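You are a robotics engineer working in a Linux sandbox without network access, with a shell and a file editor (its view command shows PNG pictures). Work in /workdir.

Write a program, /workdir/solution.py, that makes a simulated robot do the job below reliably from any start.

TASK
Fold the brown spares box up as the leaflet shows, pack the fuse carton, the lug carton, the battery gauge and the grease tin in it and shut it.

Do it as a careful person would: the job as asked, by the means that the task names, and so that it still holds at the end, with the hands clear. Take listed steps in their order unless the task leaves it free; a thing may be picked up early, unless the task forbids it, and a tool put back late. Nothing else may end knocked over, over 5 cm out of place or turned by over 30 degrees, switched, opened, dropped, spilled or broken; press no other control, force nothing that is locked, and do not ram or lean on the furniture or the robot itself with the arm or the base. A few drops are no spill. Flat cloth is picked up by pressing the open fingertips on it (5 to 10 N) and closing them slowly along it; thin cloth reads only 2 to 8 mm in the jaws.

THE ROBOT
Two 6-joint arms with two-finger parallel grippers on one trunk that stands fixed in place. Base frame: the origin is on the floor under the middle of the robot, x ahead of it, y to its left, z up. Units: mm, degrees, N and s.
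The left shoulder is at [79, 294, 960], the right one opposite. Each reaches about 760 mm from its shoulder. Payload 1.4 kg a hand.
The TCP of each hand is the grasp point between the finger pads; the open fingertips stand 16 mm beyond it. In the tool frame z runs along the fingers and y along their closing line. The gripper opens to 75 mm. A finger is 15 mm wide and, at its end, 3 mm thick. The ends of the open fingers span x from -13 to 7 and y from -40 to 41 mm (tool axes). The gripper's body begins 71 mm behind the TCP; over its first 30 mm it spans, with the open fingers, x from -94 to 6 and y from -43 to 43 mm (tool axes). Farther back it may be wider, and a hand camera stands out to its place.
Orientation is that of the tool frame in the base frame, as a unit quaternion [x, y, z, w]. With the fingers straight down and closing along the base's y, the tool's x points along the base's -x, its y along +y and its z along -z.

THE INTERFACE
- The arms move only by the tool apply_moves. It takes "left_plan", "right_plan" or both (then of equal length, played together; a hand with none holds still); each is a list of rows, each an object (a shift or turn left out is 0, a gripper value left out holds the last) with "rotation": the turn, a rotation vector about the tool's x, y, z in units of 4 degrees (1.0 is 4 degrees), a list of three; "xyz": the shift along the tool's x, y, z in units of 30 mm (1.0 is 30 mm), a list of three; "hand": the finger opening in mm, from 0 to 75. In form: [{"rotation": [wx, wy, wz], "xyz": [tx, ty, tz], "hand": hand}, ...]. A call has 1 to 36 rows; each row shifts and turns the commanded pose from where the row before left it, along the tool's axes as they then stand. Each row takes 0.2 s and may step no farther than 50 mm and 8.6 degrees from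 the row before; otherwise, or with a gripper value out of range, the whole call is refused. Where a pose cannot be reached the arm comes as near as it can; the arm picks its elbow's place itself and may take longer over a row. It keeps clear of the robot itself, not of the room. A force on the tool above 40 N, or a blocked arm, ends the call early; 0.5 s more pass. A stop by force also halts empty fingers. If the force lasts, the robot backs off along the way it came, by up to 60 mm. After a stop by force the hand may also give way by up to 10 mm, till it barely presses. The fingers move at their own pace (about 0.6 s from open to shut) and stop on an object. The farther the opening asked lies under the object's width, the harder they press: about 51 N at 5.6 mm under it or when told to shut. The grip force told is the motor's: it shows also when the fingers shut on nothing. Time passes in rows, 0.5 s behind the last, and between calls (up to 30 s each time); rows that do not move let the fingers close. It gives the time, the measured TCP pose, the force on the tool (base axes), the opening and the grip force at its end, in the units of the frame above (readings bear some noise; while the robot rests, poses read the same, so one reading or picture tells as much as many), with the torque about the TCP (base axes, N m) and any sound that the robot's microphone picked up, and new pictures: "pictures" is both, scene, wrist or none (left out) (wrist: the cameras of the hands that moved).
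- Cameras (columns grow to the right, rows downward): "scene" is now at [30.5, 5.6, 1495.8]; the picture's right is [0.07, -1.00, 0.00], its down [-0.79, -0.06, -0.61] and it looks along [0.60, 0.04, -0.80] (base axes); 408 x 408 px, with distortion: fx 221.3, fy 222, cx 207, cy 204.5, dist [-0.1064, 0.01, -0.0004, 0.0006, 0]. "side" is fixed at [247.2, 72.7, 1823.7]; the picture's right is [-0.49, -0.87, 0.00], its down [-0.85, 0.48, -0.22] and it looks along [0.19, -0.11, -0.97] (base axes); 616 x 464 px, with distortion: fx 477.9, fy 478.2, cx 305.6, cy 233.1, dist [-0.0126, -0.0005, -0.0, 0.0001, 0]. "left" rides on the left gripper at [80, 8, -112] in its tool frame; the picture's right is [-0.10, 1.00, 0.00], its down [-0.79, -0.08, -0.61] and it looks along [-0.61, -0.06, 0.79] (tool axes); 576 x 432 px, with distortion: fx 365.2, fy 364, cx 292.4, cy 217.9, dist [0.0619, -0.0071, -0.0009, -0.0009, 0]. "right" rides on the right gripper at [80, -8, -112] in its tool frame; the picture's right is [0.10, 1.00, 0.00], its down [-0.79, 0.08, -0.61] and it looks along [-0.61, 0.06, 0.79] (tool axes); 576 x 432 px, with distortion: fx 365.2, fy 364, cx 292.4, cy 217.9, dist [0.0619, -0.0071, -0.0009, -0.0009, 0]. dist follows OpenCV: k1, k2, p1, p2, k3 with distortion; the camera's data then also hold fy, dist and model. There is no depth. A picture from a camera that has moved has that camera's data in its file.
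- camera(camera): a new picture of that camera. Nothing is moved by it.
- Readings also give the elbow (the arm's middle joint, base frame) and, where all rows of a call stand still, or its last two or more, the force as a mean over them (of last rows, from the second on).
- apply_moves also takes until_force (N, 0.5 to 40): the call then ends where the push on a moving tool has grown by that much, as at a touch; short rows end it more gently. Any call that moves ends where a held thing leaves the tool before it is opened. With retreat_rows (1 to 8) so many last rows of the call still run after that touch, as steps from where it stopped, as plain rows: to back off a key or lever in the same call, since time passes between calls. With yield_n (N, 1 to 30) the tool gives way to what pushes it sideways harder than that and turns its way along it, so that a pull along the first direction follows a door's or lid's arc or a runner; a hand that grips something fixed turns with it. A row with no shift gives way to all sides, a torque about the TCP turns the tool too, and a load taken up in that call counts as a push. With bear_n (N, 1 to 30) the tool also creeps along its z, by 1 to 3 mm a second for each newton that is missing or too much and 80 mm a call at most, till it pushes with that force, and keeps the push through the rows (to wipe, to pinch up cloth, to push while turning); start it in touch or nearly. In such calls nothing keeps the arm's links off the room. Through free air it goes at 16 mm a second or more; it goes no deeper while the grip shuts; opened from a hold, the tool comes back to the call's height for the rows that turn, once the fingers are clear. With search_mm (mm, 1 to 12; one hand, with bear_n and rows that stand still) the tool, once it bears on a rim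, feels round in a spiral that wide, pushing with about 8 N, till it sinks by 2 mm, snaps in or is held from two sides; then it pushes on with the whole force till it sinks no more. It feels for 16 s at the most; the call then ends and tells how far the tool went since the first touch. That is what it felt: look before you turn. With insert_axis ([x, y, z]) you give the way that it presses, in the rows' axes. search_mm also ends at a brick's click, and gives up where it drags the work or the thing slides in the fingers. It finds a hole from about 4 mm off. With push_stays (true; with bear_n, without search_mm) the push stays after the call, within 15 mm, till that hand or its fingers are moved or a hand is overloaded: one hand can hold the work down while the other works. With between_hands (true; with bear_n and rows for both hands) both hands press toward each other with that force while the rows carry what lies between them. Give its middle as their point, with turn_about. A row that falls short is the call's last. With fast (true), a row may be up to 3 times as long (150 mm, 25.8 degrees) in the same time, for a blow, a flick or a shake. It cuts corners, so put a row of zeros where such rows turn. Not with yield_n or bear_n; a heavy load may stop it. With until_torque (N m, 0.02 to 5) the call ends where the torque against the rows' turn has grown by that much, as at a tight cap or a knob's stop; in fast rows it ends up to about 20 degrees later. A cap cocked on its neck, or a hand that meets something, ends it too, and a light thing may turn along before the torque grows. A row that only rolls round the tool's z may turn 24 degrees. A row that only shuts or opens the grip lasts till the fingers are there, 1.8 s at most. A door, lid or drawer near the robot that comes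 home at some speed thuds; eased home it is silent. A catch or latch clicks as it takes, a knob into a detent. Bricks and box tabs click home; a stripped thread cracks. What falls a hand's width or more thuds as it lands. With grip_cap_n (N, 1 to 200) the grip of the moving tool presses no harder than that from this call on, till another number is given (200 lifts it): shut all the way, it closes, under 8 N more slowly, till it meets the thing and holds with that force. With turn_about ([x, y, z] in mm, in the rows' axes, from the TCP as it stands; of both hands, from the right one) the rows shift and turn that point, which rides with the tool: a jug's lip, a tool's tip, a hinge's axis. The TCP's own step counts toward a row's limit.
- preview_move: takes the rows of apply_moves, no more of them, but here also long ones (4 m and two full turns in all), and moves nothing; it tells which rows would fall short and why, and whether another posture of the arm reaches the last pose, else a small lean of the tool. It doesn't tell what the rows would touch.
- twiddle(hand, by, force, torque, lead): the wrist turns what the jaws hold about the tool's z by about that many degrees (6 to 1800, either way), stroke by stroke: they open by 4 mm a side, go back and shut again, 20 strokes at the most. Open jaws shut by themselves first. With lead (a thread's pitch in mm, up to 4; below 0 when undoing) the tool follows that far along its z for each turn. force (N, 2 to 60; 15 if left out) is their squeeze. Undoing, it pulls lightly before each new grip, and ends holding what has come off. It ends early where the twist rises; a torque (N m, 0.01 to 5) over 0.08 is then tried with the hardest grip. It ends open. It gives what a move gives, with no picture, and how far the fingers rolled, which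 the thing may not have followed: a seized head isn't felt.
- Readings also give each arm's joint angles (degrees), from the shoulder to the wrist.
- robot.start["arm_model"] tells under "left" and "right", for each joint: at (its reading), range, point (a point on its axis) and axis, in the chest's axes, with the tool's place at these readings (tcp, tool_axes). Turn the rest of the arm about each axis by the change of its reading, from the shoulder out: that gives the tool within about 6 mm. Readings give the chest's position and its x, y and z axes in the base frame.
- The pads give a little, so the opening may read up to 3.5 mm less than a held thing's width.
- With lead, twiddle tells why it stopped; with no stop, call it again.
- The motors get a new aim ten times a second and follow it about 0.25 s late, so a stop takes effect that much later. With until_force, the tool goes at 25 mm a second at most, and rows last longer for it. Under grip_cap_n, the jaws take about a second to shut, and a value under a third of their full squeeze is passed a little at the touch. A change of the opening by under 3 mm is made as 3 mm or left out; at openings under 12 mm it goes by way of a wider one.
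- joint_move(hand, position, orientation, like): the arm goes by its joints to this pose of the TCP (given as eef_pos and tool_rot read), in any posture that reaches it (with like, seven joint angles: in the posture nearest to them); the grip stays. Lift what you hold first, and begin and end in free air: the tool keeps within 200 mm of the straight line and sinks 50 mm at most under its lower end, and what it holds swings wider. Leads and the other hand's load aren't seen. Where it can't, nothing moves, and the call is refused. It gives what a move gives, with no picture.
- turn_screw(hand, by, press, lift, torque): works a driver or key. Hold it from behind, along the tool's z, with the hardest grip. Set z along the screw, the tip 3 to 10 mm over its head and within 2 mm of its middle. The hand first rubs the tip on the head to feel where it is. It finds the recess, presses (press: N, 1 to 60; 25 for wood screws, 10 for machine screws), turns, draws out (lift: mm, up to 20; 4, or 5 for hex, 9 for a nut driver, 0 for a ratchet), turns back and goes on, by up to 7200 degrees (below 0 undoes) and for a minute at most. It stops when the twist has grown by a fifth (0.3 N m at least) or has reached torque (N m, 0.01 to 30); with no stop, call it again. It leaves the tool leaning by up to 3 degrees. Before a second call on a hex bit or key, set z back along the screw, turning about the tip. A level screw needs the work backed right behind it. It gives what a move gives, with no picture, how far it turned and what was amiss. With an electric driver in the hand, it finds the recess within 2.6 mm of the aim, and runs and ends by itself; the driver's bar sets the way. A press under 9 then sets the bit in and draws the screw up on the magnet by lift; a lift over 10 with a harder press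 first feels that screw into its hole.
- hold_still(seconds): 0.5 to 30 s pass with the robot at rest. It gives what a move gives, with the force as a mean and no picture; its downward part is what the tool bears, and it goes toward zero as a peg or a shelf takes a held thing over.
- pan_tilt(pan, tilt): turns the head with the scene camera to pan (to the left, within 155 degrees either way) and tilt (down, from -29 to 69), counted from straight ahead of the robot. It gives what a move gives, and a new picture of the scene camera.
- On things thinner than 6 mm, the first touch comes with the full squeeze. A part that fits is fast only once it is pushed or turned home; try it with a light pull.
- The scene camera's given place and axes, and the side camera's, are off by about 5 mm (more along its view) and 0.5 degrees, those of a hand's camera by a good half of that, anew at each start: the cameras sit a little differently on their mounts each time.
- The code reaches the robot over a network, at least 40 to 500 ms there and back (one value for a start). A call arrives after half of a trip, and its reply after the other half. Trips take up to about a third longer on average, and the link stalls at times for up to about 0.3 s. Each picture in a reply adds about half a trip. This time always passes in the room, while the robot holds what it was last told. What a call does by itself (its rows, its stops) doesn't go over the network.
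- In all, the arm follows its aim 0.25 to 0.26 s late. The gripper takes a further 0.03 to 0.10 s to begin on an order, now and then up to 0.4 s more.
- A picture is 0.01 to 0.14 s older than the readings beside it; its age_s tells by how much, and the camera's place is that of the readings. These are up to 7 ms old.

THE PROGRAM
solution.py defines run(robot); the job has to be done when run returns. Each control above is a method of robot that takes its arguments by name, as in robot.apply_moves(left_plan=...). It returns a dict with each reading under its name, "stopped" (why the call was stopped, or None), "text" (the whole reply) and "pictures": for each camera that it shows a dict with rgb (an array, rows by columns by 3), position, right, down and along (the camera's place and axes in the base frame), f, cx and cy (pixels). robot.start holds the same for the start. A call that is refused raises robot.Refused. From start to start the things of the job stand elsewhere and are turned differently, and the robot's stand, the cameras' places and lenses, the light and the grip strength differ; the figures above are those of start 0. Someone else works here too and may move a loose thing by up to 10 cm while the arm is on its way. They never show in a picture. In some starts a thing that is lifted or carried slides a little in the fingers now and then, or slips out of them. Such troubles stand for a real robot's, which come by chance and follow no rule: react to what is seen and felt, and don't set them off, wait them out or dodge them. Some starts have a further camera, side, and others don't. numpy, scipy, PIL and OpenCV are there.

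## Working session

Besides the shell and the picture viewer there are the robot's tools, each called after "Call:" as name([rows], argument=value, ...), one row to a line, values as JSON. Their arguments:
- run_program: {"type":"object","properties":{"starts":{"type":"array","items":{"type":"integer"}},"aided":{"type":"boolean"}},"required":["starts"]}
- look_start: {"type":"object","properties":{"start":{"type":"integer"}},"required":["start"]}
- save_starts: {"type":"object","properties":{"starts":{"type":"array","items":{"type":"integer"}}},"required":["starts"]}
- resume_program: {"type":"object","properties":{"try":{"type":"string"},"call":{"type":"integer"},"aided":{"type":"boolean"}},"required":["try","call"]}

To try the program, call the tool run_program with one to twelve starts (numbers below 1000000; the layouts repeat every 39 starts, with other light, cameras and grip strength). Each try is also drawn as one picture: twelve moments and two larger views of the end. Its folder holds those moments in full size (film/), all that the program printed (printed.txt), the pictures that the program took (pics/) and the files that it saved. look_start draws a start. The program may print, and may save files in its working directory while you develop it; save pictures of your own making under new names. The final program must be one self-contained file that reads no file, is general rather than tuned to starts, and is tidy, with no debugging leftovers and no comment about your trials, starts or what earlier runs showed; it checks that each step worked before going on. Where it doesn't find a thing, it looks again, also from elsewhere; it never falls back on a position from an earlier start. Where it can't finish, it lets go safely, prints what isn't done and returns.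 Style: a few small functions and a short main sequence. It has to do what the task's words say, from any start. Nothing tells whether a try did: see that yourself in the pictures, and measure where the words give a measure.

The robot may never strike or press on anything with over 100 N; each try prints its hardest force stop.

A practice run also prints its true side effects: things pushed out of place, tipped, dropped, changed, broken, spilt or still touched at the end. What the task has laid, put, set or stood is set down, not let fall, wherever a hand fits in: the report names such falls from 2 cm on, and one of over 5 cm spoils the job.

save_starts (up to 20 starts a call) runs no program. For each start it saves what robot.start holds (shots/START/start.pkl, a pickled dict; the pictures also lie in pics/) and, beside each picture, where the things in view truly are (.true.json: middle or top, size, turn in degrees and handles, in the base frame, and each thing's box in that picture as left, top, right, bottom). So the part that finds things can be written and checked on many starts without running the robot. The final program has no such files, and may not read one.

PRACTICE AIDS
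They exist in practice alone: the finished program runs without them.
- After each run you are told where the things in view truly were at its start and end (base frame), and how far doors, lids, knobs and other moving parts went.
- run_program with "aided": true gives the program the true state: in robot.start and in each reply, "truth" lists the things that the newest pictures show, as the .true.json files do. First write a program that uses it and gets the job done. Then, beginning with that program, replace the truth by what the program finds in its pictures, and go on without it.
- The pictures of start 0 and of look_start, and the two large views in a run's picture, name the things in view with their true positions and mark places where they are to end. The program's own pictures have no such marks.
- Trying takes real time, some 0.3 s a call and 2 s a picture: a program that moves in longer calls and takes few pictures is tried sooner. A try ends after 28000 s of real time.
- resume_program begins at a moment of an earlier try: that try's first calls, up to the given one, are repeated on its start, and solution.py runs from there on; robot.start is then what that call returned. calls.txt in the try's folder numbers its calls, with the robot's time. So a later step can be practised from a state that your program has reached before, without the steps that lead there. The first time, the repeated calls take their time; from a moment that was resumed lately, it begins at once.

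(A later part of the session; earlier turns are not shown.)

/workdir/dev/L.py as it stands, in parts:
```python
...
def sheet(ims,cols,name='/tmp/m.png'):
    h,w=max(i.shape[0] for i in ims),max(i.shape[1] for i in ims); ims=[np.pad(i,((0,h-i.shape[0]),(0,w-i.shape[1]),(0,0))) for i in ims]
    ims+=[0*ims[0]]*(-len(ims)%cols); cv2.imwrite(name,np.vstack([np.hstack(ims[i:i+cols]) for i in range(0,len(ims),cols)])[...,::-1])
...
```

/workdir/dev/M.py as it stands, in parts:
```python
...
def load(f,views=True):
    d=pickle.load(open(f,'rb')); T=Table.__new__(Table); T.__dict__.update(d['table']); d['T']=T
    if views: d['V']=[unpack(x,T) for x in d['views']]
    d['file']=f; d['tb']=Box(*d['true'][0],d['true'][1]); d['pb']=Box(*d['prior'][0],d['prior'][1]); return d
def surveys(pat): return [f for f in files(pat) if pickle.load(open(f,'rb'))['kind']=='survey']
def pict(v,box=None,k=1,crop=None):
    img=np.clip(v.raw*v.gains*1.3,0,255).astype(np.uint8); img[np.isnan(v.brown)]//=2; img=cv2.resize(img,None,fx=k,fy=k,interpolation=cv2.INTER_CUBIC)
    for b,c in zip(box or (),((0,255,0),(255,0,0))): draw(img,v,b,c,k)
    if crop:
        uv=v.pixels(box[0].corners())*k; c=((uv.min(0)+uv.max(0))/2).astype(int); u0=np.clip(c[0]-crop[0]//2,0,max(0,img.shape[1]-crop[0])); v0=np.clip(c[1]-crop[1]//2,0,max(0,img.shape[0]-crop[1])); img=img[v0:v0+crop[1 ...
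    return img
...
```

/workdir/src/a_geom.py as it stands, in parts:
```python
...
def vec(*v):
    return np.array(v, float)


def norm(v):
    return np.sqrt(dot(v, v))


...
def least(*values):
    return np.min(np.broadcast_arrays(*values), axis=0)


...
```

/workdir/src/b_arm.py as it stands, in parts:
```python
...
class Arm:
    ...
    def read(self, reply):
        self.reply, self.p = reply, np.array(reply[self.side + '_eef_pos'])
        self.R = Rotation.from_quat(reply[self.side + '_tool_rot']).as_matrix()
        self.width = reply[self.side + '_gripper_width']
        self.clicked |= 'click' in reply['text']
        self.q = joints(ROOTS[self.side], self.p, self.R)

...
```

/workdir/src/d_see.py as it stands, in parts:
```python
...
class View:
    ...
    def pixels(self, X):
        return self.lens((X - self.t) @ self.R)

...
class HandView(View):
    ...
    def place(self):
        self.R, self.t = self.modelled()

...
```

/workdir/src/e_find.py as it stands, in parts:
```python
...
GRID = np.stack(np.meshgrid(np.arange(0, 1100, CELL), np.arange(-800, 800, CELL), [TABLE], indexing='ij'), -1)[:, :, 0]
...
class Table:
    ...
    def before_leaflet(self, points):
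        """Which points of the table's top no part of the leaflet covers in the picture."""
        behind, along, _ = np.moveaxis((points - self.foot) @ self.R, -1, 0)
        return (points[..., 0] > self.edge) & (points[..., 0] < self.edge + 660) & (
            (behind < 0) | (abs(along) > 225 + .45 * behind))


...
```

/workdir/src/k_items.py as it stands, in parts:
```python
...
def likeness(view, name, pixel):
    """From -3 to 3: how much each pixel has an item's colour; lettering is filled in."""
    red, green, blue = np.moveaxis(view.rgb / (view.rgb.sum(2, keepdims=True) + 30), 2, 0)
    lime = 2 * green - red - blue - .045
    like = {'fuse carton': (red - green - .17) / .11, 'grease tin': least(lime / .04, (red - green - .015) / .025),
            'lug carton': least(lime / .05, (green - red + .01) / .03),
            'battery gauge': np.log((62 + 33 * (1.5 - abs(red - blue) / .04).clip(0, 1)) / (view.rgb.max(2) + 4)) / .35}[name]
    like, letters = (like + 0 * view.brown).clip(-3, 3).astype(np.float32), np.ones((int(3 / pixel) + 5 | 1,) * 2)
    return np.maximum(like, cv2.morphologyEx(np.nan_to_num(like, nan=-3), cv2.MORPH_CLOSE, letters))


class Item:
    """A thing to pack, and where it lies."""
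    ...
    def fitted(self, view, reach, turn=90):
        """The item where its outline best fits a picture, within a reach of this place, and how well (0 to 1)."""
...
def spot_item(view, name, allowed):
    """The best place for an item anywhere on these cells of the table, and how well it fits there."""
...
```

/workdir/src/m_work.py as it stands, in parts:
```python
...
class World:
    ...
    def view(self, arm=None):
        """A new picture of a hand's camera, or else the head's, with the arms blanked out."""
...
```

```bash
cd /workdir; cat dev/d67.py; echo ------; cat dev/d68.py; echo -----; cat dev/M.py; echo -----; cat dev/off.py; echo ----; cat dev/common.py; echo ---; cat dev/t14.py; cat dev/build.py
```

```text
exec(open('M.py').read())
S=surveys('094_start61'); n='battery gauge'; ims=[]
for f in S[:4]+S[-14:-8]+S[-2:]:
    d=load(f); tr=d['items'][n]; out=[]
    for v in d['V']:
        it,fit=spot_item(v,n,d['T'].before_leaflet(GRID)); _,ft=Item(n,*tr).fitted(v,12,30)
        out.append('%s:%.2f(%d,%d)/%.2f'%((v.side or 'h')[0],fit,it.x,it.y,ft))
    print(f[-8:],d['doing'][:18],tr.round(),*out)
    if f in (S[2],S[-13],S[-1]):
        for v in [v for v in d['V'] if not v.side]:
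            u,w=v.pixels(vec(*tr[:2],750)).astype(int); c=lambda a:a[w-30:w+30,u-30:u+30]
            ims.append(cv2.resize(c(pict(v)),None,fx=4,fy=4,interpolation=0)); L=np.nan_to_num(likeness(v,n,3.5),nan=-3); ims.append(cv2.resize(np.dstack([c((L*40+128).astype(np.uint8))]*3),None,fx=4,fy=4,interpolation=0))
sheet(ims,4)
------
exec(open('off.py').read())
w=offline('094s69_255'); box=w.box; P=unfinished(w,TASKS); t=[t for t in P if isinstance(t,Ear) and t.ready() and t.name==('front ear',-1)][0]
way=[x for _,x in t.ways if norm(np.hstack(x)-(-123,-116,-105,1))<2][0]; arm=w.arms[0]; h,room=best_hold(w,box,t,arm,way); o=w.other(arm)
print('hold',((h.tip()-box.t)@box.R).round(),room, 'q',o.angles(h).round(),o.aims(h).round(),'z',h.R[:,2],'x',h.R[:,0]); o.step=h
steps=route(w,arm,t.path(box,way)[0],0); n=0
for s in steps:
    out=[]; n+=len(arm.plan(s,32))
    for A,B in ((arm.aimed_balls(s),o.aimed_balls(h)),(arm.balls(s),o.balls(h))):
        D=norm(A[:,None,:3]-B[None,:,:3])-A[:,None,3]-B[None,:,3]; a,b=np.unravel_index(D.argmin(),D.shape); out.append('%.0f (%d,%d) %s %s'%(D.min(),a-len(HAND),b-len(HAND),A[a].round(),B[b].round()))
    print(n,out[0],out[1][:10],arm.aims(s).round())
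print(chain(ROOTS['right'],o.aims(h))[2].round(),chain(ROOTS['right'],o.aims(h))[0])
print(chain(ROOTS['left'],arm.aims(steps[-1]))[2].round(),chain(ROOTS['left'],arm.aims(steps[-1]))[0])
-----
exec(open('/workdir/dev/L.py').read())
def unpack(x,table=None):
    pic=dict(x['pic']); pic['rgb']=cv2.imdecode(pic['rgb'],1); v=View(pic,x['gains']); v.R,v.t=x['R'],x['t']; v.raw=pic['rgb']; v.gains=x['gains']; v.side=x['side']
    m=np.unpackbits(x['hidden'])[:v.brown.size].reshape(v.brown.shape)>0; v.brown[m]=np.nan
    if not x['side']: v.rgb[m]=np.nan
    if table: v.table_edge=table.edge
    return v
def load(f,views=True):
    d=pickle.load(open(f,'rb')); T=Table.__new__(Table); T.__dict__.update(d['table']); d['T']=T
    if views: d['V']=[unpack(x,T) for x in d['views']]
    d['file']=f; d['tb']=Box(*d['true'][0],d['true'][1]); d['pb']=Box(*d['prior'][0],d['prior'][1]); return d
def surveys(pat): return [f for f in files(pat) if pickle.load(open(f,'rb'))['kind']=='survey']
def pict(v,box=None,k=1,crop=None):
    img=np.clip(v.raw*v.gains*1.3,0,255).astype(np.uint8); img[np.isnan(v.brown)]//=2; img=cv2.resize(img,None,fx=k,fy=k,interpolation=cv2.INTER_CUBIC)
    for b,c in zip(box or (),((0,255,0),(255,0,0))): draw(img,v,b,c,k)
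    if crop:
        uv=v.pixels(box[0].corners())*k; c=((uv.min(0)+uv.max(0))/2).astype(int); u0=np.clip(c[0]-crop[0]//2,0,max(0,img.shape[1]-crop[0])); v0=np.clip(c[1]-crop[1]//2,0,max(0,img.shape[0]-crop[1])); img=img[v0:v0+crop[1],u0:u0+crop[0]]
    return img
SH={'inner':'iw','top':'wt','front':'fw',('front ear',1):'rfe',('front ear',-1):'lfe',('back ear',1):'rbe',('back ear',-1):'lbe',('side',1):'rs',('side',-1):'ls','back':'bw','lid':'lid','flap':'flap',('wing',1):'rw',('wing',-1):'lw','base':'base'}
-----
exec(open('/workdir/dev/o1.py').read().split("if __name__")[0])
import glob
def offline(ck,survey=None):
    w=restore(Rb({}),ck)
    for a in w.arms: a.step=a.home
    if survey:
        d=pickle.load(open(survey,'rb')); w.box=Box(*d['found'][0],d['found'][1])
    free(w); return w
def last_survey(run): return [f for f in sorted(glob.glob('/workdir/runs/%s/look_*.pkl'%run)) if pickle.load(open(f,'rb'))['kind']=='survey'][-1]
----
import pickle,os,time
np.set_printoptions(suppress=True,linewidth=200,precision=1)
SHORT={'inner wall':'iw','wall top':'wt','front wall':'fw','right front ear':'rfe','left front ear':'lfe','right back ear':'rbe','left back ear':'lbe','right side':'rs','left side':'ls','back wall':'bw','lid':'lid','lid flap':'flap','right lid wing':'rw','left lid wing':'lw'}
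KEY={'iw':'inner','wt':'top','fw':'front','rfe':('front ear',1),'lfe':('front ear',-1),'rbe':('back ear',1),'lbe':('back ear',-1),'rs':('side',1),'ls':('side',-1),'bw':'back','lid':'lid','flap':'flap','rw':('wing',1),'lw':('wing',-1)}
ITEM_NAMES=('fuse carton','lug carton','battery gauge','grease tin')
def things(o):
    t=o.get('truth'); t=t if isinstance(t,list) else t['things']
    return {x['name'].replace('brown spares box','').strip():x for x in t}
LAST={}; SEEN={}
def mine(t):
    a,b=LAST.get('frame',(ZERO,ZERO)); d=wrap(b[2]-a[2]); return b+turned(d*EZ)@vec(*(t['centre'][:2]-a[:2]),0)+EZ*(t['yaw']+d-b[2])
def true_box():
    T=LAST; return Box(*mine(T['']),{KEY[v]:T[k]['now'] for k,v in SHORT.items() if k in T})
PLACE=[ZERO]
def report(tag='',full=False):
    T=LAST; now={v:round(T[k]['now']) for k,v in SHORT.items() if k in T}; p=vec(*T['']['centre'][:2],T['']['yaw'])
    ch=[f"{v}={a}" for v,a in now.items() if abs(a-SEEN.get(v,0))>1.5 or full and a]; SEEN.update({v:a for v,a in now.items() if abs(a-SEEN.get(v,0))>1.5})
    if norm((p-PLACE[0])*(1,1,2))>3 or full: ch.insert(0,'%d,%d,%d'%tuple(p)); PLACE[0]=p
    print(' %s[%s%s]'%(tag,' '.join(ch),' tilt%s'%T['']['tilt'] if T['']['tilt'] else ''),end='')
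def show(world,tag='',cam=None,full=False):
    world.robot.camera(camera=cam or ('side' if world.side else 'scene')); report(tag,full); return true_box()
def packed_view(view):
    pic=view.pic
    return dict(pic={**pic,'rgb':cv2.imencode('.png',pic['rgb'])[1]},R=view.start[0],t=view.start[1],hidden=np.packbits(np.isnan(view.brown)),gains=view.gains,side=view.side)
def keep(world,kind,views,old,before,**more):
    b=true_box()
    pickle.dump(dict(kind=kind,views=[packed_view(v) for v in views],prior=(old.place,old.angles),true=(b.place,b.angles),before=before,found=(world.box.place,world.box.angles),
        items={n:mine(LAST[n]) for n in ITEM_NAMES if n in LAST},doing=getattr(world,'doing',''),table=world.table.__dict__,**more),open('look_%04d.pkl'%world.robot.n,'wb'))
def extra(o,n=150):
    return ' | '.join(l for l in o['text'].split('\n') if not l.startswith(('time','left_','right_','chest','head','left joints','right joints','stops so far')))[:n]
def say(arm,box,tag=''):
    s=arm.pose(); print(tag,arm.side[0],'tip',(s.tip()-box.t)@box.R,'err',(s.tip()-arm.step.tip())@box.R,turn_of(s.R@arm.step.R.T)@box.R,'w %.1f'%arm.width,'g%.0f'%arm.reply[arm.side+'_gripper_force'],extra(arm.reply),end='')
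def describe(world,move):
    f,a=move.func,move.args
    if f is perform:
        _,task,i,k,h=a; arm,way=world.arms[i],task.ways[k][1]; return 'DO %s %s %s %s'%(task,arm.side[0],np.hstack(way).round().astype(int),'' if h is None else ((h.tip()-world.box.t)@world.box.R).round())
    if f is slide: return 'SLIDE %s %s %s'%(a[2].side[0],a[1].name[1],a[-1][-1].round())
    if f is tow: return 'TOW '+' '.join('%s %s %s'%(g[0].side[0],g[1].tip().round()[:2],g[2].round()[:2]) for g in a[1:])
    return 'ASIDE %s %s'%(a[3].name,a[3].place)
def note(world,move):
    world.doing=describe(world,move); print('\n%d t%.0f'%(world.robot.n,max(a.reply['time'] for a in world.arms)),world.doing,end='')
    if getattr(world,'auto',None): save(world)
def near_yaw(b,old): return b.moved(b.x,b.y,old.yaw+wrap(b.yaw-old.yaw)) if old else b
def probe(world,arm,box,rear,helper,short=None):
    robot=world.robot
    robot.camera(camera='side' if world.side else 'scene')
    T=LAST; b=true_box(); s=arm.pose(); at=lambda p:((p-b.t)@b.R)[1:].round()
    print('\n  %d'%robot.n,' '.join('%s%.0f'%(SHORT[k]*(k in robot.fresh) or '?',T[k]['now']) for k in ('back wall','lid','lid flap')),'box',((b.t-box.t)@box.R)[:2].round(),'%.0f'%wrap(b.yaw-box.yaw),
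        'A',at(s.tip()),'B',at(helper.pose().tip()),'edge',at(b.at(0,307,HALF,'flap')),'' if short is None else short.round(),end='')
RealWorld=World
class World(RealWorld):
    shot=[]
    def __init__(s,robot):
        RealWorld.__init__(s,robot); s.side='side' in robot.start['pictures']; s.auto=True
    def view(s,arm=None):
        v=RealWorld.view(s,arm); v.pic=s.robot.pic; v.start=v.R,v.t; v.gains=arm.gains if arm else s.gains; v.side=arm and arm.side; s.shot=s.shot[-11:]+[v]; return v
    def look(s,arm):
        s.shot=[]; old=s.box
        try: return RealWorld.look(s,arm)
        finally: keep(s,'look',s.shot,old,s.before); d=(s.box.t-true_box().t)@s.box.R; print(' L%d,%d%s'%(round(d[0]),round(d[1]),'?'*(len(s.shot)-1)),end='')
    def survey(s):
        s.shot=[]; old,before=s.box,s.before
        try: RealWorld.survey(s)
        finally:
            keep(s,'survey',s.shot,old,before); report(); t=true_box(); b=s.box; d=(b.t-t.t)@b.R; dy=wrap(b.yaw-t.yaw)
            off=['%s=%.0f'%(v,b.angles[k]) for v,k in KEY.items() if abs(b.angles[k]-t.angles[k])>5 or k in before and v not in('iw',) and len(before)==1 and abs(b.angles[k]-t.angles[k])>3]
            if norm(d[:2])>4 or abs(dy)>1.5: off.insert(0,'e%.0f,%.0f,%.0f'%(d[0],d[1],dy))
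            for n,i in s.items.items():
                if n in LAST and norm((i.place-mine(LAST[n]))[:2])>14: off.append('%s off %.0f'%(n[:3],norm((i.place-mine(LAST[n]))[:2])))
            if len(s.shot)>3: off.append('views%d'%len(s.shot))
            if off: print(' {%s}'%' '.join(off),end='')
_calibrate=calibrate
def calibrate(world,arm):
    m=_calibrate(world,arm); print(' cal %s %.2f'%(arm.side[0],m),end=''); return m
class Counted:
    def __init__(s,r): s.r=r; s.n=0; s.bad=0; s.start=r.start; s.Refused=r.Refused
    def __getattr__(s,k):
        f=getattr(s.r,k)
        def g(**kw):
            s.n+=1; o=f(**kw)
            if k=='camera':
                s.pic=o['pictures'][kw['camera']]
                if o.get('truth'): s.fresh=things(o); LAST.update(s.fresh)
            if o.get('stopped') or (k!='preview_move' and 'out of reach' in o.get('text','')) or 'leant' in o.get('text',''):
                left='left the tool' in (o.get('stopped') or ''); print(' ~' if left else ' !!%d %s'%(s.n,extra(o,150).replace('approached as far as the arm can','').replace('the force on the tool passed its limit at','').replace('(the readings are from after the stop)','').split('; the comm')[0]),end=''); s.bad+=not left; assert s.bad<15
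            for sound in ('click','thud','crack'):
                if sound in o.get('text',''): print(' *'+sound,end='')
            return o
        return g
def save(world):
    r=world.robot; d=[{k:(v.parts if isinstance(v,Step) else v) for k,v in a.__dict__.items() if k not in('robot','path','pair')} for a in world.arms]
    for x in d: x['reply']={k:v for k,v in x['reply'].items() if k!='pictures'}
    os.makedirs('/workdir/dev/ck',exist_ok=True); b=world.box
    W=dict(gains=world.gains,side=world.side,head=world.head,packed=world.packed,heading=world.heading)
    pickle.dump((d,dict(LAST),r.n,world.table.__dict__,W,(b.place,b.angles),{n:i.place for n,i in world.items.items()},[t.tried for t in TASKS]),open('/workdir/dev/ck/%s_%d.pkl'%(os.path.basename(os.getcwd()).replace('_start','s'),r.n),'wb'))
TASKS=[]
def restore(robot,name):
    d,last,n,T,W,box,items,tried=pickle.load(open('/workdir/dev/ck/%s.pkl'%name,'rb')); LAST.update(last); robot.n=n
    w=World.__new__(World); w.robot=robot; w.arms=[]; w.before={}; w.rng=np.random.default_rng(n); w.auto=True; w.table=Table.__new__(Table); w.table.__dict__.update(T); w.__dict__.update(W)
    w.box=Box(*box[0],box[1]); w.items={n:Item(n,*p) for n,p in items.items()}
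    for x in d:
        a=Arm.__new__(Arm); a.creep=0; a.taken=None; a.__dict__.update(x); a.robot=robot; a.step=Step(*x['step']); a.home=Step(*x['home']); a.parked=a.balls(a.home,HAND_OUTLINE)[2:]; w.arms.append(a); a.pair=w.arms
    TASKS[:]=all_tasks(w)
    for t,k in zip(TASKS,tried): t.tried=k
    return w
def begin(robot):
    w=World(robot); TASKS[:]=all_tasks(w); go_home(w); prepare(w); t=vec(*true_box().place); LAST['frame']=t,vec(*w.box.place); print(' frame',(w.box.place-t).round(1),'edge',w.table.edge,end=''); return w
def run(robot):
    try: trial(Counted(robot))
    except Exception:
        import traceback; traceback.print_exc(file=__import__('sys').stdout)
    print('\n'*2500)
def rprobe(world,arm,box,way):
    robot=world.robot; o=arm.reply; robot.camera(camera='side' if world.side else 'scene'); T=LAST; b=true_box(); s=arm.pose()
    at=lambda p:((p-b.t)@b.R+76.5*EY)[1:].round()
    print('\n  %d'%robot.n,','.join('%.0f%s'%(T[k]['now'],'?'*(k not in robot.fresh)) for k in ('front wall','wall top','inner wall')),'in',at(s.tip(-way[1])),'out',at(s.tip(way[1])),'cmd',at(arm.step.tip(-way[1])),
      'lean%.0f'%np.degrees(np.arcsin(s.R[:,2]@b.R[:,1])),'w%.1f g%.0f'%(arm.width,o[arm.side+'_gripper_force']),'F',(vec(*o[arm.side+'_force'])@b.R).round(),'tab',at(b.at(50,-180.7,HALF,'inner')),'z%.0f'%T['']['centre'][2],T['']['tilt'],end='')
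---
def trial(robot):
    w=begin(robot); count=[0]
    def limited(world,move,f=note):
        f(world,move); count[0]+=move.func is not perform
        assert count[0]<32 and (move.func is not perform or len(move.args[1].tried)<(8 if isinstance(move.args[1],Pinch) else 3)) and world.arms[0].reply['time']<3000
    globals()['note']=limited
    work(w,TASKS); print(); show(w,'end',full=True)
import glob,sys
parts=[open(f).read().strip('\n') for f in sorted(glob.glob('/workdir/src/[a-y]_*.py'))]
dev=len(sys.argv)>1
parts+=[open(f).read().strip('\n') for f in (['/workdir/dev/common.py',sys.argv[1]] if dev else ['/workdir/src/z_main.py'])]
text='\n\n\n'.join(parts)+'\n'
if dev: text=text.replace("print('Trying again:', trouble)","print(' again:', trouble, end='')")
else: text=''.join(l for l in text.splitlines(True) if '#DEV' not in l)
open('/workdir/solution.py','w').write(text)
```

```bash
cd /workdir/dev; export OMP_NUM_THREADS=1; cat L.py; time python3 d67.py; grep -n "def shoot" -A28 ../src/d_see.py | head -5; sed -n 1,75p ../src/d_see.py
```

```text
exec(open('/workdir/dev/S.py').read()); import glob,time
def load(f):
    d=pickle.load(open(f,'rb')); pic=dict(d['pic']); pic['rgb']=cv2.imdecode(pic['rgb'],1); v=View(pic,d['gains']); v.R,v.t=d['R'],d['t']
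    v.brown[np.unpackbits(d['hidden'])[:v.brown.size].reshape(v.brown.shape)>0]=np.nan
    d['raw']=pic['rgb']; d['view']=v; d['file']=f; d['tb']=Box(*d['true'][0],d['true'][1]); d['pb']=Box(*d['prior'][0],d['prior'][1]); return d
def files(pat): return sorted(glob.glob('/workdir/runs/%s/look_*.pkl'%pat))
def draw(img,v,box,col,k=1):
    for n in PANELS:
        o=box.outline(n); P=np.concatenate([np.linspace(a,b,12) for a,b in zip(o,np.roll(o,-1,0))]); ok=(P-v.t)@v.R[:,2]>20; uv=v.pixels(P)*k
        for i in range(len(P)-1):
            if ok[i] and ok[i+1]: cv2.line(img,tuple((uv[i]*16).astype(int).tolist()),tuple((uv[i+1]*16).astype(int).tolist()),col,1,cv2.LINE_AA,4)
def sheet(ims,cols,name='/tmp/m.png'):
    h,w=max(i.shape[0] for i in ims),max(i.shape[1] for i in ims); ims=[np.pad(i,((0,h-i.shape[0]),(0,w-i.shape[1]),(0,0))) for i in ims]
    ims+=[0*ims[0]]*(-len(ims)%cols); cv2.imwrite(name,np.vstack([np.hstack(ims[i:i+cols]) for i in range(0,len(ims),cols)])[...,::-1])
def marks(d,v,g,reach=3,k=1):
    img=np.clip(d['raw']*d['gains']*1.3,0,255).astype(np.uint8); img=cv2.resize(img,None,fx=k,fy=k,interpolation=cv2.INTER_CUBIC); e=Edges(v,g,reach); P=g.edges()[0]; c,o=g.contours(v.t,v.table_edge)
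    for m,col in ((c,(255,0,0)),(o,(255,0,255))):
        for u_,w_ in v.pixels(P[m&((P-v.t)@v.R[:,2]>30)]): cv2.circle(img,(int((u_+.5)*k),int((w_+.5)*k)),1,col,-1)
    for (u_,w_),wt in zip(e.seen,e.weight): cv2.circle(img,(int((u_+.5)*k),int((w_+.5)*k)),1,(0,255,0) if wt==1 else (0,255,255),-1)
    return img
0063.pkl  [ 323. -112.   33.] h:0.94(322,-110)/0.94 l:0.51(318,-98)/0.51 r:0.69(320,-121)/0.69
0079.pkl ASIDE fuse carton  [ 323. -112.   33.] h:0.94(322,-110)/0.94 l:0.43(319,-99)/0.44 r:0.68(319,-120)/0.68
0096.pkl ASIDE battery gaug [414. 576.  -1.] h:0.46(419,578)/0.46 l:0.22(892,-332)/0.30 r:0.55(394,478)/0.14
0112.pkl TOW l [488. 192.]  [414. 576.  -1.] h:0.51(420,578)/0.51 l:0.19(892,-331)/0.30 r:0.54(399,482)/0.15
0692.pkl DO packing the lug [414. 576.  -1.] h:0.52(425,580)/0.52 l:0.41(539,-49)/0.30 r:0.54(371,-36)/0.11
0714.pkl DO packing the gre [414. 576.  -1.] h:0.52(424,579)/0.52 l:0.42(540,-53)/0.30 r:0.52(372,-38)/0.12
0740.pkl ASIDE battery gaug [414. 576.  -1.] h:0.49(426,580)/0.49 l:0.35(534,-49)/0.30 r:0.53(372,-37)/0.12 l:0.46(482,72)/0.30 l:0.44(491,84)/0.30 l:0.29(625,176)/0.30 h:0.42(527,-449)/0.30 r:0.47(481,75)/0.54 r:0.34(487,54)/0.30 r:0.51(339,-11)/0.30 h:0.52(616,-256)/0.46
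0760.pkl ASIDE battery gaug [414. 576.  -1.] h:0.47(693,-439)/0.46 l:0.35(535,-47)/0.30 r:0.54(372,-37)/0.11 l:0.45(482,72)/0.30 l:0.42(585,392)/0.30 l:0.27(472,160)/0.30 h:0.42(688,-447)/0.30 r:0.46(481,75)/0.51 r:0.35(488,54)/0.30 r:0.51(339,-11)/0.30 h:0.54(615,-255)/0.46
0780.pkl ASIDE battery gaug [414. 576.  -1.] h:0.48(694,-440)/0.46 l:0.40(538,-52)/0.30 r:0.52(372,-37)/0.07 l:0.45(482,71)/0.30 l:0.45(489,84)/0.30 l:0.38(624,111)/0.30 h:0.46(691,-439)/0.30 r:0.51(489,67)/0.50 r:0.37(488,54)/0.30 r:0.52(485,92)/0.30 h:0.56(614,-254)/0.45
0800.pkl ASIDE battery gaug [414. 576.  -1.] h:0.47(428,581)/0.46 l:0.42(538,-53)/0.30 r:0.54(371,-36)/0.13 l:0.45(482,72)/0.30 l:0.46(603,356)/0.30 l:0.25(426,157)/0.30 h:0.45(695,-444)/0.30 r:0.46(481,75)/0.53 r:0.49(571,-45)/0.30 r:0.52(485,93)/0.30 h:0.55(617,-258)/0.46
0940.pkl ASIDE battery gaug [414. 576.  -1.] h:0.49(424,579)/0.49 l:0.36(539,-52)/0.30 r:0.55(372,-37)/0.05 l:0.45(482,72)/0.30 l:0.42(594,386)/0.30 l:0.22(457,150)/0.30 h:0.45(695,-439)/0.30 r:0.46(482,74)/0.53 r:0.33(520,86)/0.30 r:0.51(341,-12)/0.30 h:0.55(614,-252)/0.47
0960.pkl ASIDE battery gaug [414. 576.  -1.] h:0.47(428,581)/0.46 l:0.32(535,-49)/0.30 r:0.56(372,-38)/0.05 l:0.44(482,72)/0.30 l:0.47(490,84)/0.30 l:0.24(464,151)/0.30 h:0.46(694,-440)/0.30 r:0.50(490,67)/0.54 r:0.48(574,-46)/0.30 r:0.53(338,-11)/0.30 h:0.54(611,-249)/0.49
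16:def shoot(robot, camera):
17-    return robot.camera(camera=camera)['pictures'][camera]
18-
19-
20-class View:
# ---------------------------------------------------------------- pictures

SEEN_TIP = vec(5.7, 2, 16)


def sample(image, uv):
    """The image at these pixel places; not a number outside it."""
    if not uv.size:
        return np.zeros(uv.shape[:-1])
    flat = uv.astype(np.float32).reshape(-1, uv.shape[-2], 2)
    parts = [cv2.remap(image, u[..., 0], u[..., 1], cv2.INTER_LINEAR, borderMode=cv2.BORDER_CONSTANT,
                       borderValue=(np.nan,) * 4) for u in np.array_split(flat, len(flat) // 30000 + 1)]
    return np.concatenate(parts).reshape(uv.shape[:-1] + image.shape[2:])


def shoot(robot, camera):
    return robot.camera(camera=camera)['pictures'][camera]


class View:
    """A picture with its lens and its camera's pose (R, t) in the base frame."""
    table_edge = -np.inf

    def __init__(self, picture, gains=1):
        self.f = vec(picture['f'], picture.get('fy', picture['f']))
        self.c = vec(picture['cx'], picture['cy'])
        self.dist = vec(*picture.get('dist', [0] * 5))
        u, _, v = np.linalg.svd(np.array([picture['right'], picture['down'], picture['along']], float).T)
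        self.R, self.t = u @ v, vec(*picture['position'])
        self.rgb = cv2.GaussianBlur((picture['rgb'] * gains).astype(np.float32), (0, 0), .7)
        self.brown = (self.rgb[..., 0] - self.rgb[..., 2]) / (self.rgb.sum(2) + 30)
        self.shade = np.log(self.rgb.sum(2) + 30)

    def lens(self, Y):
        z = np.maximum(Y[..., 2], 1)
        x, y = Y[..., 0] / z, Y[..., 1] / z
        r2 = np.minimum(x * x + y * y, 2.5)
        k1, k2, p1, p2, k3 = self.dist
        g = 1 + r2 * (k1 + r2 * (k2 + r2 * k3))
        return np.stack([x * g + 2 * p1 * x * y + p2 * (r2 + 2 * x * x),
                         y * g + p1 * (r2 + 2 * y * y) + 2 * p2 * x * y], -1) * self.f + self.c

    def pixels(self, X):
        return self.lens((X - self.t) @ self.R)

    def rays(self, uv):
        K = np.array([[self.f[0], 0, self.c[0]], [0, self.f[1], self.c[1]], [0, 0, 1]])
        n = cv2.undistortPointsIter(np.array(uv, float).reshape(-1, 1, 2), K, self.dist, None, None, (3, 30, 1e-9))
        return np.c_[n[:, 0], np.ones(len(n))] @ self.R.T

    def hide(self, balls):
        """Blank out what these balls cover."""
        depth, mask = (balls[:, :3] - self.t) @ self.R[:, 2], np.zeros(self.brown.shape, np.uint8)
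        for (u, v), r, z in zip(self.pixels(balls[:, :3]), balls[:, 3], depth):
            if z > 40:
                cv2.circle(mask, (int(u), int(v)), int((1.2 * r + 10) * self.f[0] / z), 1, -1)
        self.rgb[mask > 0] = self.brown[mask > 0] = np.nan


class HandView(View):
    """A new picture of an arm's own camera, with the fingers masked."""

    def __init__(self, arm):
        super().__init__(shoot(arm.robot, arm.side), arm.gains)
        R = self.R @ arm.camera[0].T
        self.q = joints(ROOTS[arm.side], self.t - R @ arm.camera[1], R)
        self.arm, self.torque, self.slack, self.width = arm, arm.torque, arm.slack, arm.width
        self.place()
        R, t = self.mounted()
        hand = np.zeros(self.brown.shape, np.uint8)
        finger = np.array([(8, -2, 18), (8, 5, 18), (-12, -2, 18), (-12, 5, 18), (8, -2, -70), (8, 30, -70),
                           (-90, -2, -70), (-90, 15, -70)]) + vec(0, self.width / 2, 0)
        for part in (finger, finger * vec(1, -1, 1), np.array(list(itertools.product((8, -94), (-70, 70), (-66, -90))))):
            cv2.fillConvexPoly(hand, cv2.convexHull(self.lens((part - t) @ R).astype(np.int32)), 1)
        self.brown[cv2.dilate(hand, np.ones((9, 9), np.uint8)) > 0] = np.nan
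real	0m24.287s
user	0m24.169s
sys	0m0.140s
```

View /tmp/m.png

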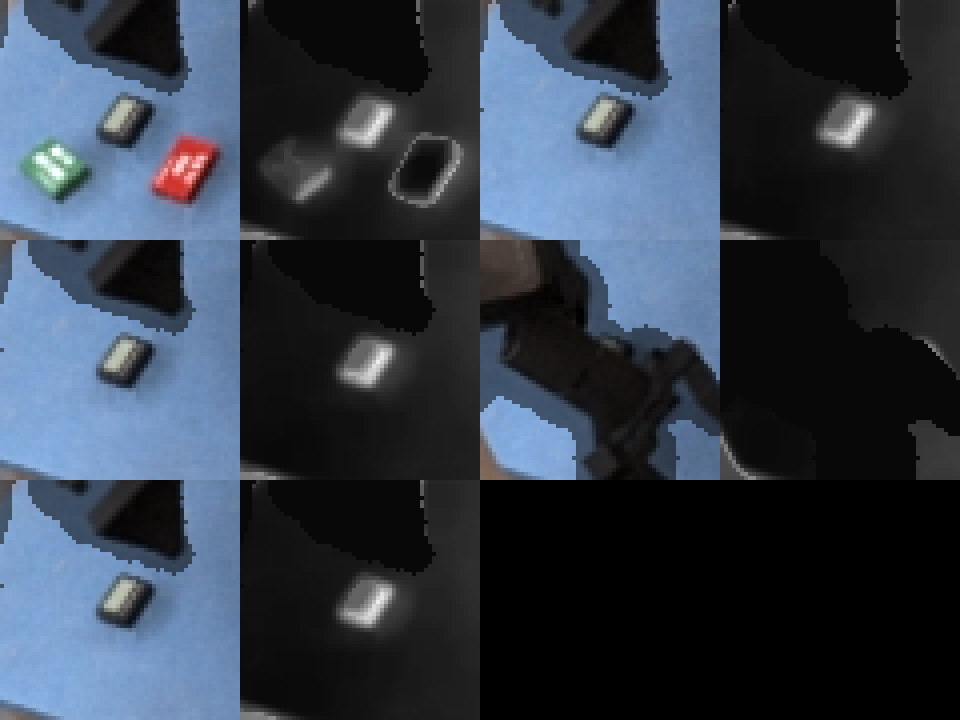

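```bash
cd /workdir/dev; export OMP_NUM_THREADS=1; cat > d69.py <<'EOF'
exec(open('M.py').read())
import sys
old=likeness
def new(view,name,pixel):
    red, green, blue = np.moveaxis(view.rgb / (view.rgb.sum(2, keepdims=True) + 30), 2, 0)
    bright = view.rgb.max(2)
    light = cv2.medianBlur(np.nan_to_num(bright, nan=111).clip(0,255).astype(np.uint8), int(130/pixel).__or__(1) if pixel>1.1 else 121).clip(111)/111
    like=np.log(light**P*(62 + 33 * (1.5 - abs(red - blue) / .04).clip(0, 1)) / (bright + 4)) / .35
    like, letters = (like + 0 * view.brown).clip(-3, 3).astype(np.float32), np.ones((int(3 / pixel) + 5 | 1,) * 2)
    return np.maximum(like, cv2.morphologyEx(np.nan_to_num(like, nan=-3), cv2.MORPH_CLOSE, letters))
n='battery gauge'; rows=[]
for run in sorted(glob.glob('/workdir/runs/09[34]_start*'))[int(sys.argv[1])::2]:
    S=surveys(run.split('/')[-1])
    for f in (S[0],S[len(S)//3],S[2*len(S)//3]):
        d=load(f); tr=d['items'].get(n)
        if tr is None: continue
        out=[]
        for P,L in ((0,old),(.7,new)):
            likeness=L; v=d['V'][0]
            ft=Item(n,*tr).fitted(v,12,30)[1]; allowed=d['T'].before_leaflet(GRID)&(norm(GRID[...,:2]-tr[:2])>70)
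            fs=[spot_item(v,n,allowed) for v in d['V'][:3]]
            out.append('%.2f | %s'%(ft,' '.join('%.2f'%(x[1]*(norm(x[0].place[:2]-tr[:2])>40)) for x in fs)))
        print(run[-11:],*out,sep='    ',flush=True)
EOF
(python3 d69.py 0 > /tmp/a0 & python3 d69.py 1 > /tmp/a1; wait); cat /tmp/a0 /tmp/a1 | sort | awk '{print}' | head -80
```

```text
093_start63    0.95 | 0.71 0.42 0.56    0.95 | 0.71 0.41 0.57
093_start63    0.96 | 0.68 0.45 0.60    0.96 | 0.68 0.45 0.61
093_start63    0.97 | 0.71 0.45 0.62    0.97 | 0.71 0.45 0.62
094_start58    0.99 | 0.52 0.34 0.45    0.99 | 0.54 0.34 0.45
094_start58    1.00 | 0.52 0.37 0.49    1.00 | 0.70 0.37 0.49
094_start58    1.00 | 0.52 0.39 0.60    1.00 | 0.72 0.39 0.60
094_start60    0.98 | 0.47 0.19 0.65    0.98 | 0.53 0.20 0.74
094_start60    0.98 | 0.47 0.22 0.64    0.98 | 0.52 0.22 0.64
094_start60    0.98 | 0.69 0.21 0.53    0.98 | 0.59 0.31 0.57
094_start61    0.47 | 0.45 0.21 0.55    0.56 | 0.45 0.21 0.59
094_start61    0.48 | 0.47 0.39 0.67    0.56 | 0.47 0.40 0.67
094_start61    0.94 | 0.45 0.22 0.43    0.93 | 0.45 0.22 0.51
094_start63    0.90 | 0.68 0.29 0.80    0.91 | 0.68 0.29 0.80
094_start63    0.97 | 0.68 0.33 0.62    0.97 | 0.68 0.33 0.62
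094_start63    0.97 | 0.72 0.41 0.56    0.97 | 0.72 0.48 0.56
094_start68    0.98 | 0.46 0.36 0.41    0.98 | 0.46 0.36 0.41
094_start68    0.98 | 0.58 0.51 0.61    0.98 | 0.58 0.52 0.62
094_start68    0.98 | 0.59 0.48 0.56    0.98 | 0.59 0.51 0.56
094_start69    0.98 | 0.59 0.57 0.36    0.98 | 0.69 0.57 0.36
094_start69    0.99 | 0.57 0.59 0.40    0.99 | 0.68 0.59 0.40
094_start69    0.99 | 0.59 0.57 0.42    0.99 | 0.70 0.57 0.53
094_start70    0.99 | 0.46 0.62 0.65    0.99 | 0.60 0.62 0.67
094_start70    0.99 | 0.48 0.41 0.40    0.99 | 0.48 0.42 0.40
094_start70    0.99 | 0.50 0.61 0.55    0.99 | 0.60 0.61 0.55
094_start71    0.97 | 0.46 0.32 0.55    0.97 | 0.46 0.32 0.57
094_start71    0.98 | 0.45 0.31 0.53    0.98 | 0.45 0.31 0.63
094_start71    0.98 | 0.49 0.32 0.52    0.98 | 0.49 0.32 0.64
094_start73    1.00 | 0.63 0.38 0.57    1.00 | 0.65 0.48 0.65
094_start73    1.00 | 0.63 0.47 0.59    1.00 | 0.65 0.47 0.58
094_start73    1.00 | 0.64 0.34 0.37    1.00 | 0.66 0.46 0.37
094_start75    0.98 | 0.50 0.59 0.66    0.98 | 0.55 0.59 0.68
094_start75    0.98 | 0.51 0.39 0.54    0.98 | 0.51 0.32 0.54
094_start75    0.98 | 0.51 0.56 0.39    0.98 | 0.55 0.58 0.39
094_start76    0.99 | 0.60 0.36 0.51    0.99 | 0.68 0.36 0.53
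094_start76    0.99 | 0.62 0.64 0.59    0.99 | 0.71 0.64 0.59
094_start76    0.99 | 0.64 0.63 0.45    0.99 | 0.72 0.63 0.40
094_start77    0.99 | 0.58 0.58 0.75    0.99 | 0.75 0.59 0.75
094_start77    0.99 | 0.59 0.51 0.67    0.99 | 0.75 0.52 0.67
094_start77    0.99 | 0.71 0.53 0.45    0.99 | 0.76 0.54 0.45
```

```bash
cd /workdir/dev; export OMP_NUM_THREADS=1; cat > d70.py <<'EOF'
exec(open('M.py').read())
n='battery gauge'; ims=[]
for run in ('094_start63','094_start60','094_start61','094_start77','094_start73','094_start76','094_start70','094_start75'):
    S=surveys(run)
    for f in (S[0],S[len(S)//3],S[2*len(S)//3]):
        d=load(f); tr=d['items'].get(n); allowed=d['T'].before_leaflet(GRID)&(norm(GRID[...,:2]-tr[:2])>70)
        for v in d['V'][:3]:
            it,fit=spot_item(v,n,allowed)
            if fit>.635 and norm(it.place[:2]-tr[:2])>40:
                img=pict(v); u,w=v.pixels(vec(it.x,it.y,750)).astype(int); r=40 if not v.side else 100
                cv2.circle(img,(int(u),int(w)),2,(0,255,0),-1); img=np.pad(img,((r,r),(r,r),(0,0)))[max(w,0):w+2*r,max(u,0):u+2*r]; img=cv2.resize(img,(200,200))
                cv2.putText(img,'%s %s %.2f'%(run[-2:],(v.side or 'h')[0],fit),(2,12),0,.45,(255,255,0)); cv2.putText(img,'%d,%d'%(it.x,it.y),(2,195),0,.45,(255,255,0)); ims.append(img)
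sheet(ims,5)
EOF
python3 d70.py
```

```text
(no output)
```

View /tmp/m.png

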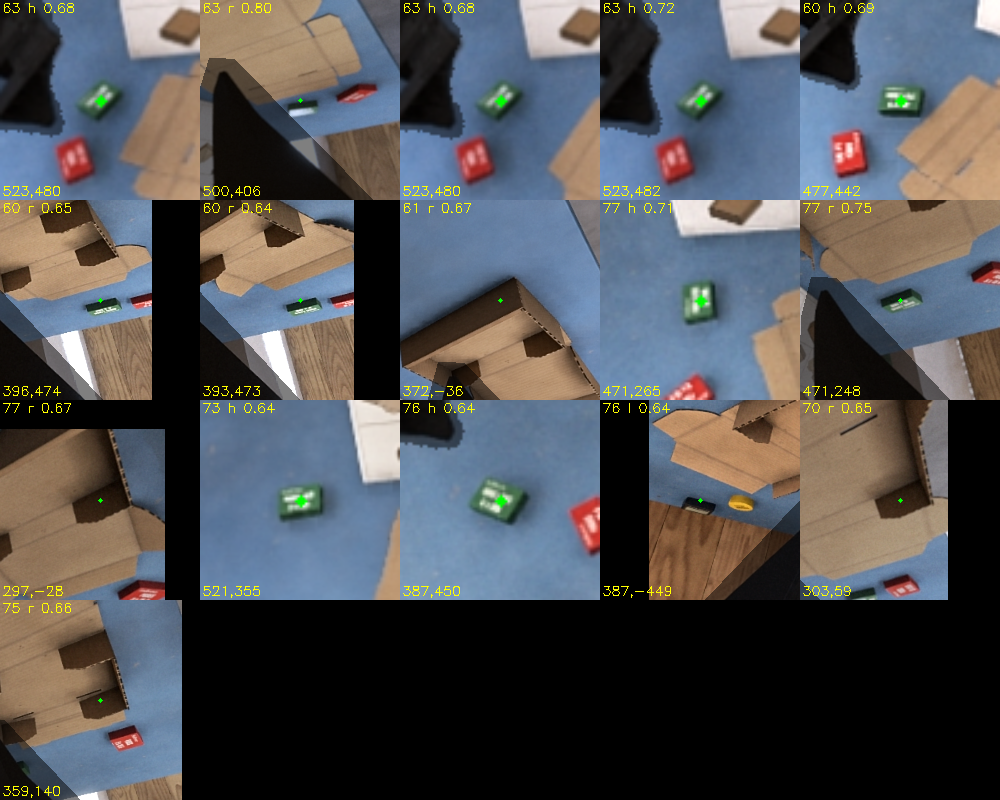

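```bash
cd /workdir/dev; export OMP_NUM_THREADS=1; python3 - <<'EOF'
s=open('d69.py').read()
s=s.replace("    like, letters =","    lime = 2 * green - red - blue - .045\n    like=least(like,(.05-lime)/.03,(.11-red+blue)/.04)\n    like, letters =")
s=s.replace("((0,old),(.7,new))","((0,new),(1,new))")
open('d69.py','w').write(s)
EOF
(python3 d69.py 0 > /tmp/a0 & python3 d69.py 1 > /tmp/a1; wait); cat /tmp/a0 /tmp/a1 | sort | head -80
```

```text
093_start63    0.95 | 0.49 0.60 0.36    0.95 | 0.49 0.41 0.43
093_start63    0.96 | 0.50 0.31 0.36    0.96 | 0.50 0.31 0.36
093_start63    0.97 | 0.49 0.26 0.38    0.97 | 0.49 0.26 0.38
094_start58    0.99 | 0.54 0.38 0.46    0.99 | 0.53 0.38 0.46
094_start58    1.00 | 0.54 0.37 0.47    1.00 | 0.54 0.37 0.47
094_start58    1.00 | 0.54 0.37 0.48    1.00 | 0.54 0.37 0.48
094_start60    0.98 | 0.34 0.24 0.38    0.98 | 0.34 0.22 0.38
094_start60    0.98 | 0.41 0.23 0.21    0.98 | 0.42 0.32 0.32
094_start60    0.98 | 0.44 0.20 0.26    0.98 | 0.44 0.29 0.27
094_start61    0.47 | 0.32 0.22 0.51    0.61 | 0.32 0.22 0.60
094_start61    0.48 | 0.32 0.21 0.36    0.60 | 0.32 0.21 0.36
094_start61    0.94 | 0.32 0.21 0.38    0.92 | 0.32 0.21 0.38
094_start63    0.90 | 0.49 0.28 0.54    0.92 | 0.49 0.28 0.54
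094_start63    0.97 | 0.48 0.38 0.39    0.97 | 0.48 0.38 0.40
094_start63    0.97 | 0.51 0.60 0.31    0.97 | 0.51 0.54 0.31
094_start68    0.98 | 0.39 0.41 0.33    0.98 | 0.39 0.42 0.33
094_start68    0.98 | 0.41 0.32 0.29    0.98 | 0.41 0.32 0.29
094_start68    0.98 | 0.41 0.36 0.29    0.98 | 0.41 0.36 0.29
094_start69    0.98 | 0.33 0.43 0.35    0.98 | 0.43 0.43 0.35
094_start69    0.99 | 0.33 0.43 0.30    0.99 | 0.33 0.43 0.30
094_start69    0.99 | 0.35 0.40 0.38    0.99 | 0.35 0.40 0.38
094_start70    0.99 | 0.36 0.62 0.30    0.99 | 0.36 0.62 0.42
094_start70    0.99 | 0.36 0.62 0.34    0.99 | 0.36 0.61 0.34
094_start70    0.99 | 0.37 0.41 0.39    0.99 | 0.37 0.28 0.28
094_start71    0.97 | 0.45 0.37 0.48    0.97 | 0.45 0.37 0.48
094_start71    0.98 | 0.46 0.37 0.44    0.98 | 0.46 0.37 0.44
094_start71    0.98 | 0.49 0.37 0.43    0.98 | 0.49 0.37 0.39
094_start73    1.00 | 0.51 0.45 0.36    1.00 | 0.51 0.45 0.36
094_start73    1.00 | 0.51 0.46 0.44    1.00 | 0.51 0.46 0.44
094_start73    1.00 | 0.55 0.45 0.27    1.00 | 0.55 0.45 0.34
094_start75    0.98 | 0.41 0.36 0.41    0.98 | 0.41 0.36 0.41
094_start75    0.98 | 0.43 0.39 0.40    0.98 | 0.43 0.39 0.40
094_start75    0.98 | 0.44 0.39 0.42    0.98 | 0.44 0.39 0.42
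094_start76    0.99 | 0.51 0.43 0.38    0.99 | 0.51 0.43 0.38
094_start76    0.99 | 0.53 0.60 0.29    0.99 | 0.52 0.60 0.29
094_start76    0.99 | 0.53 0.63 0.50    0.99 | 0.52 0.63 0.50
094_start77    0.99 | 0.57 0.39 0.34    0.99 | 0.57 0.39 0.34
094_start77    0.99 | 0.58 0.38 0.33    0.99 | 0.58 0.38 0.33
094_start77    0.99 | 0.59 0.39 0.38    0.99 | 0.59 0.39 0.38
```

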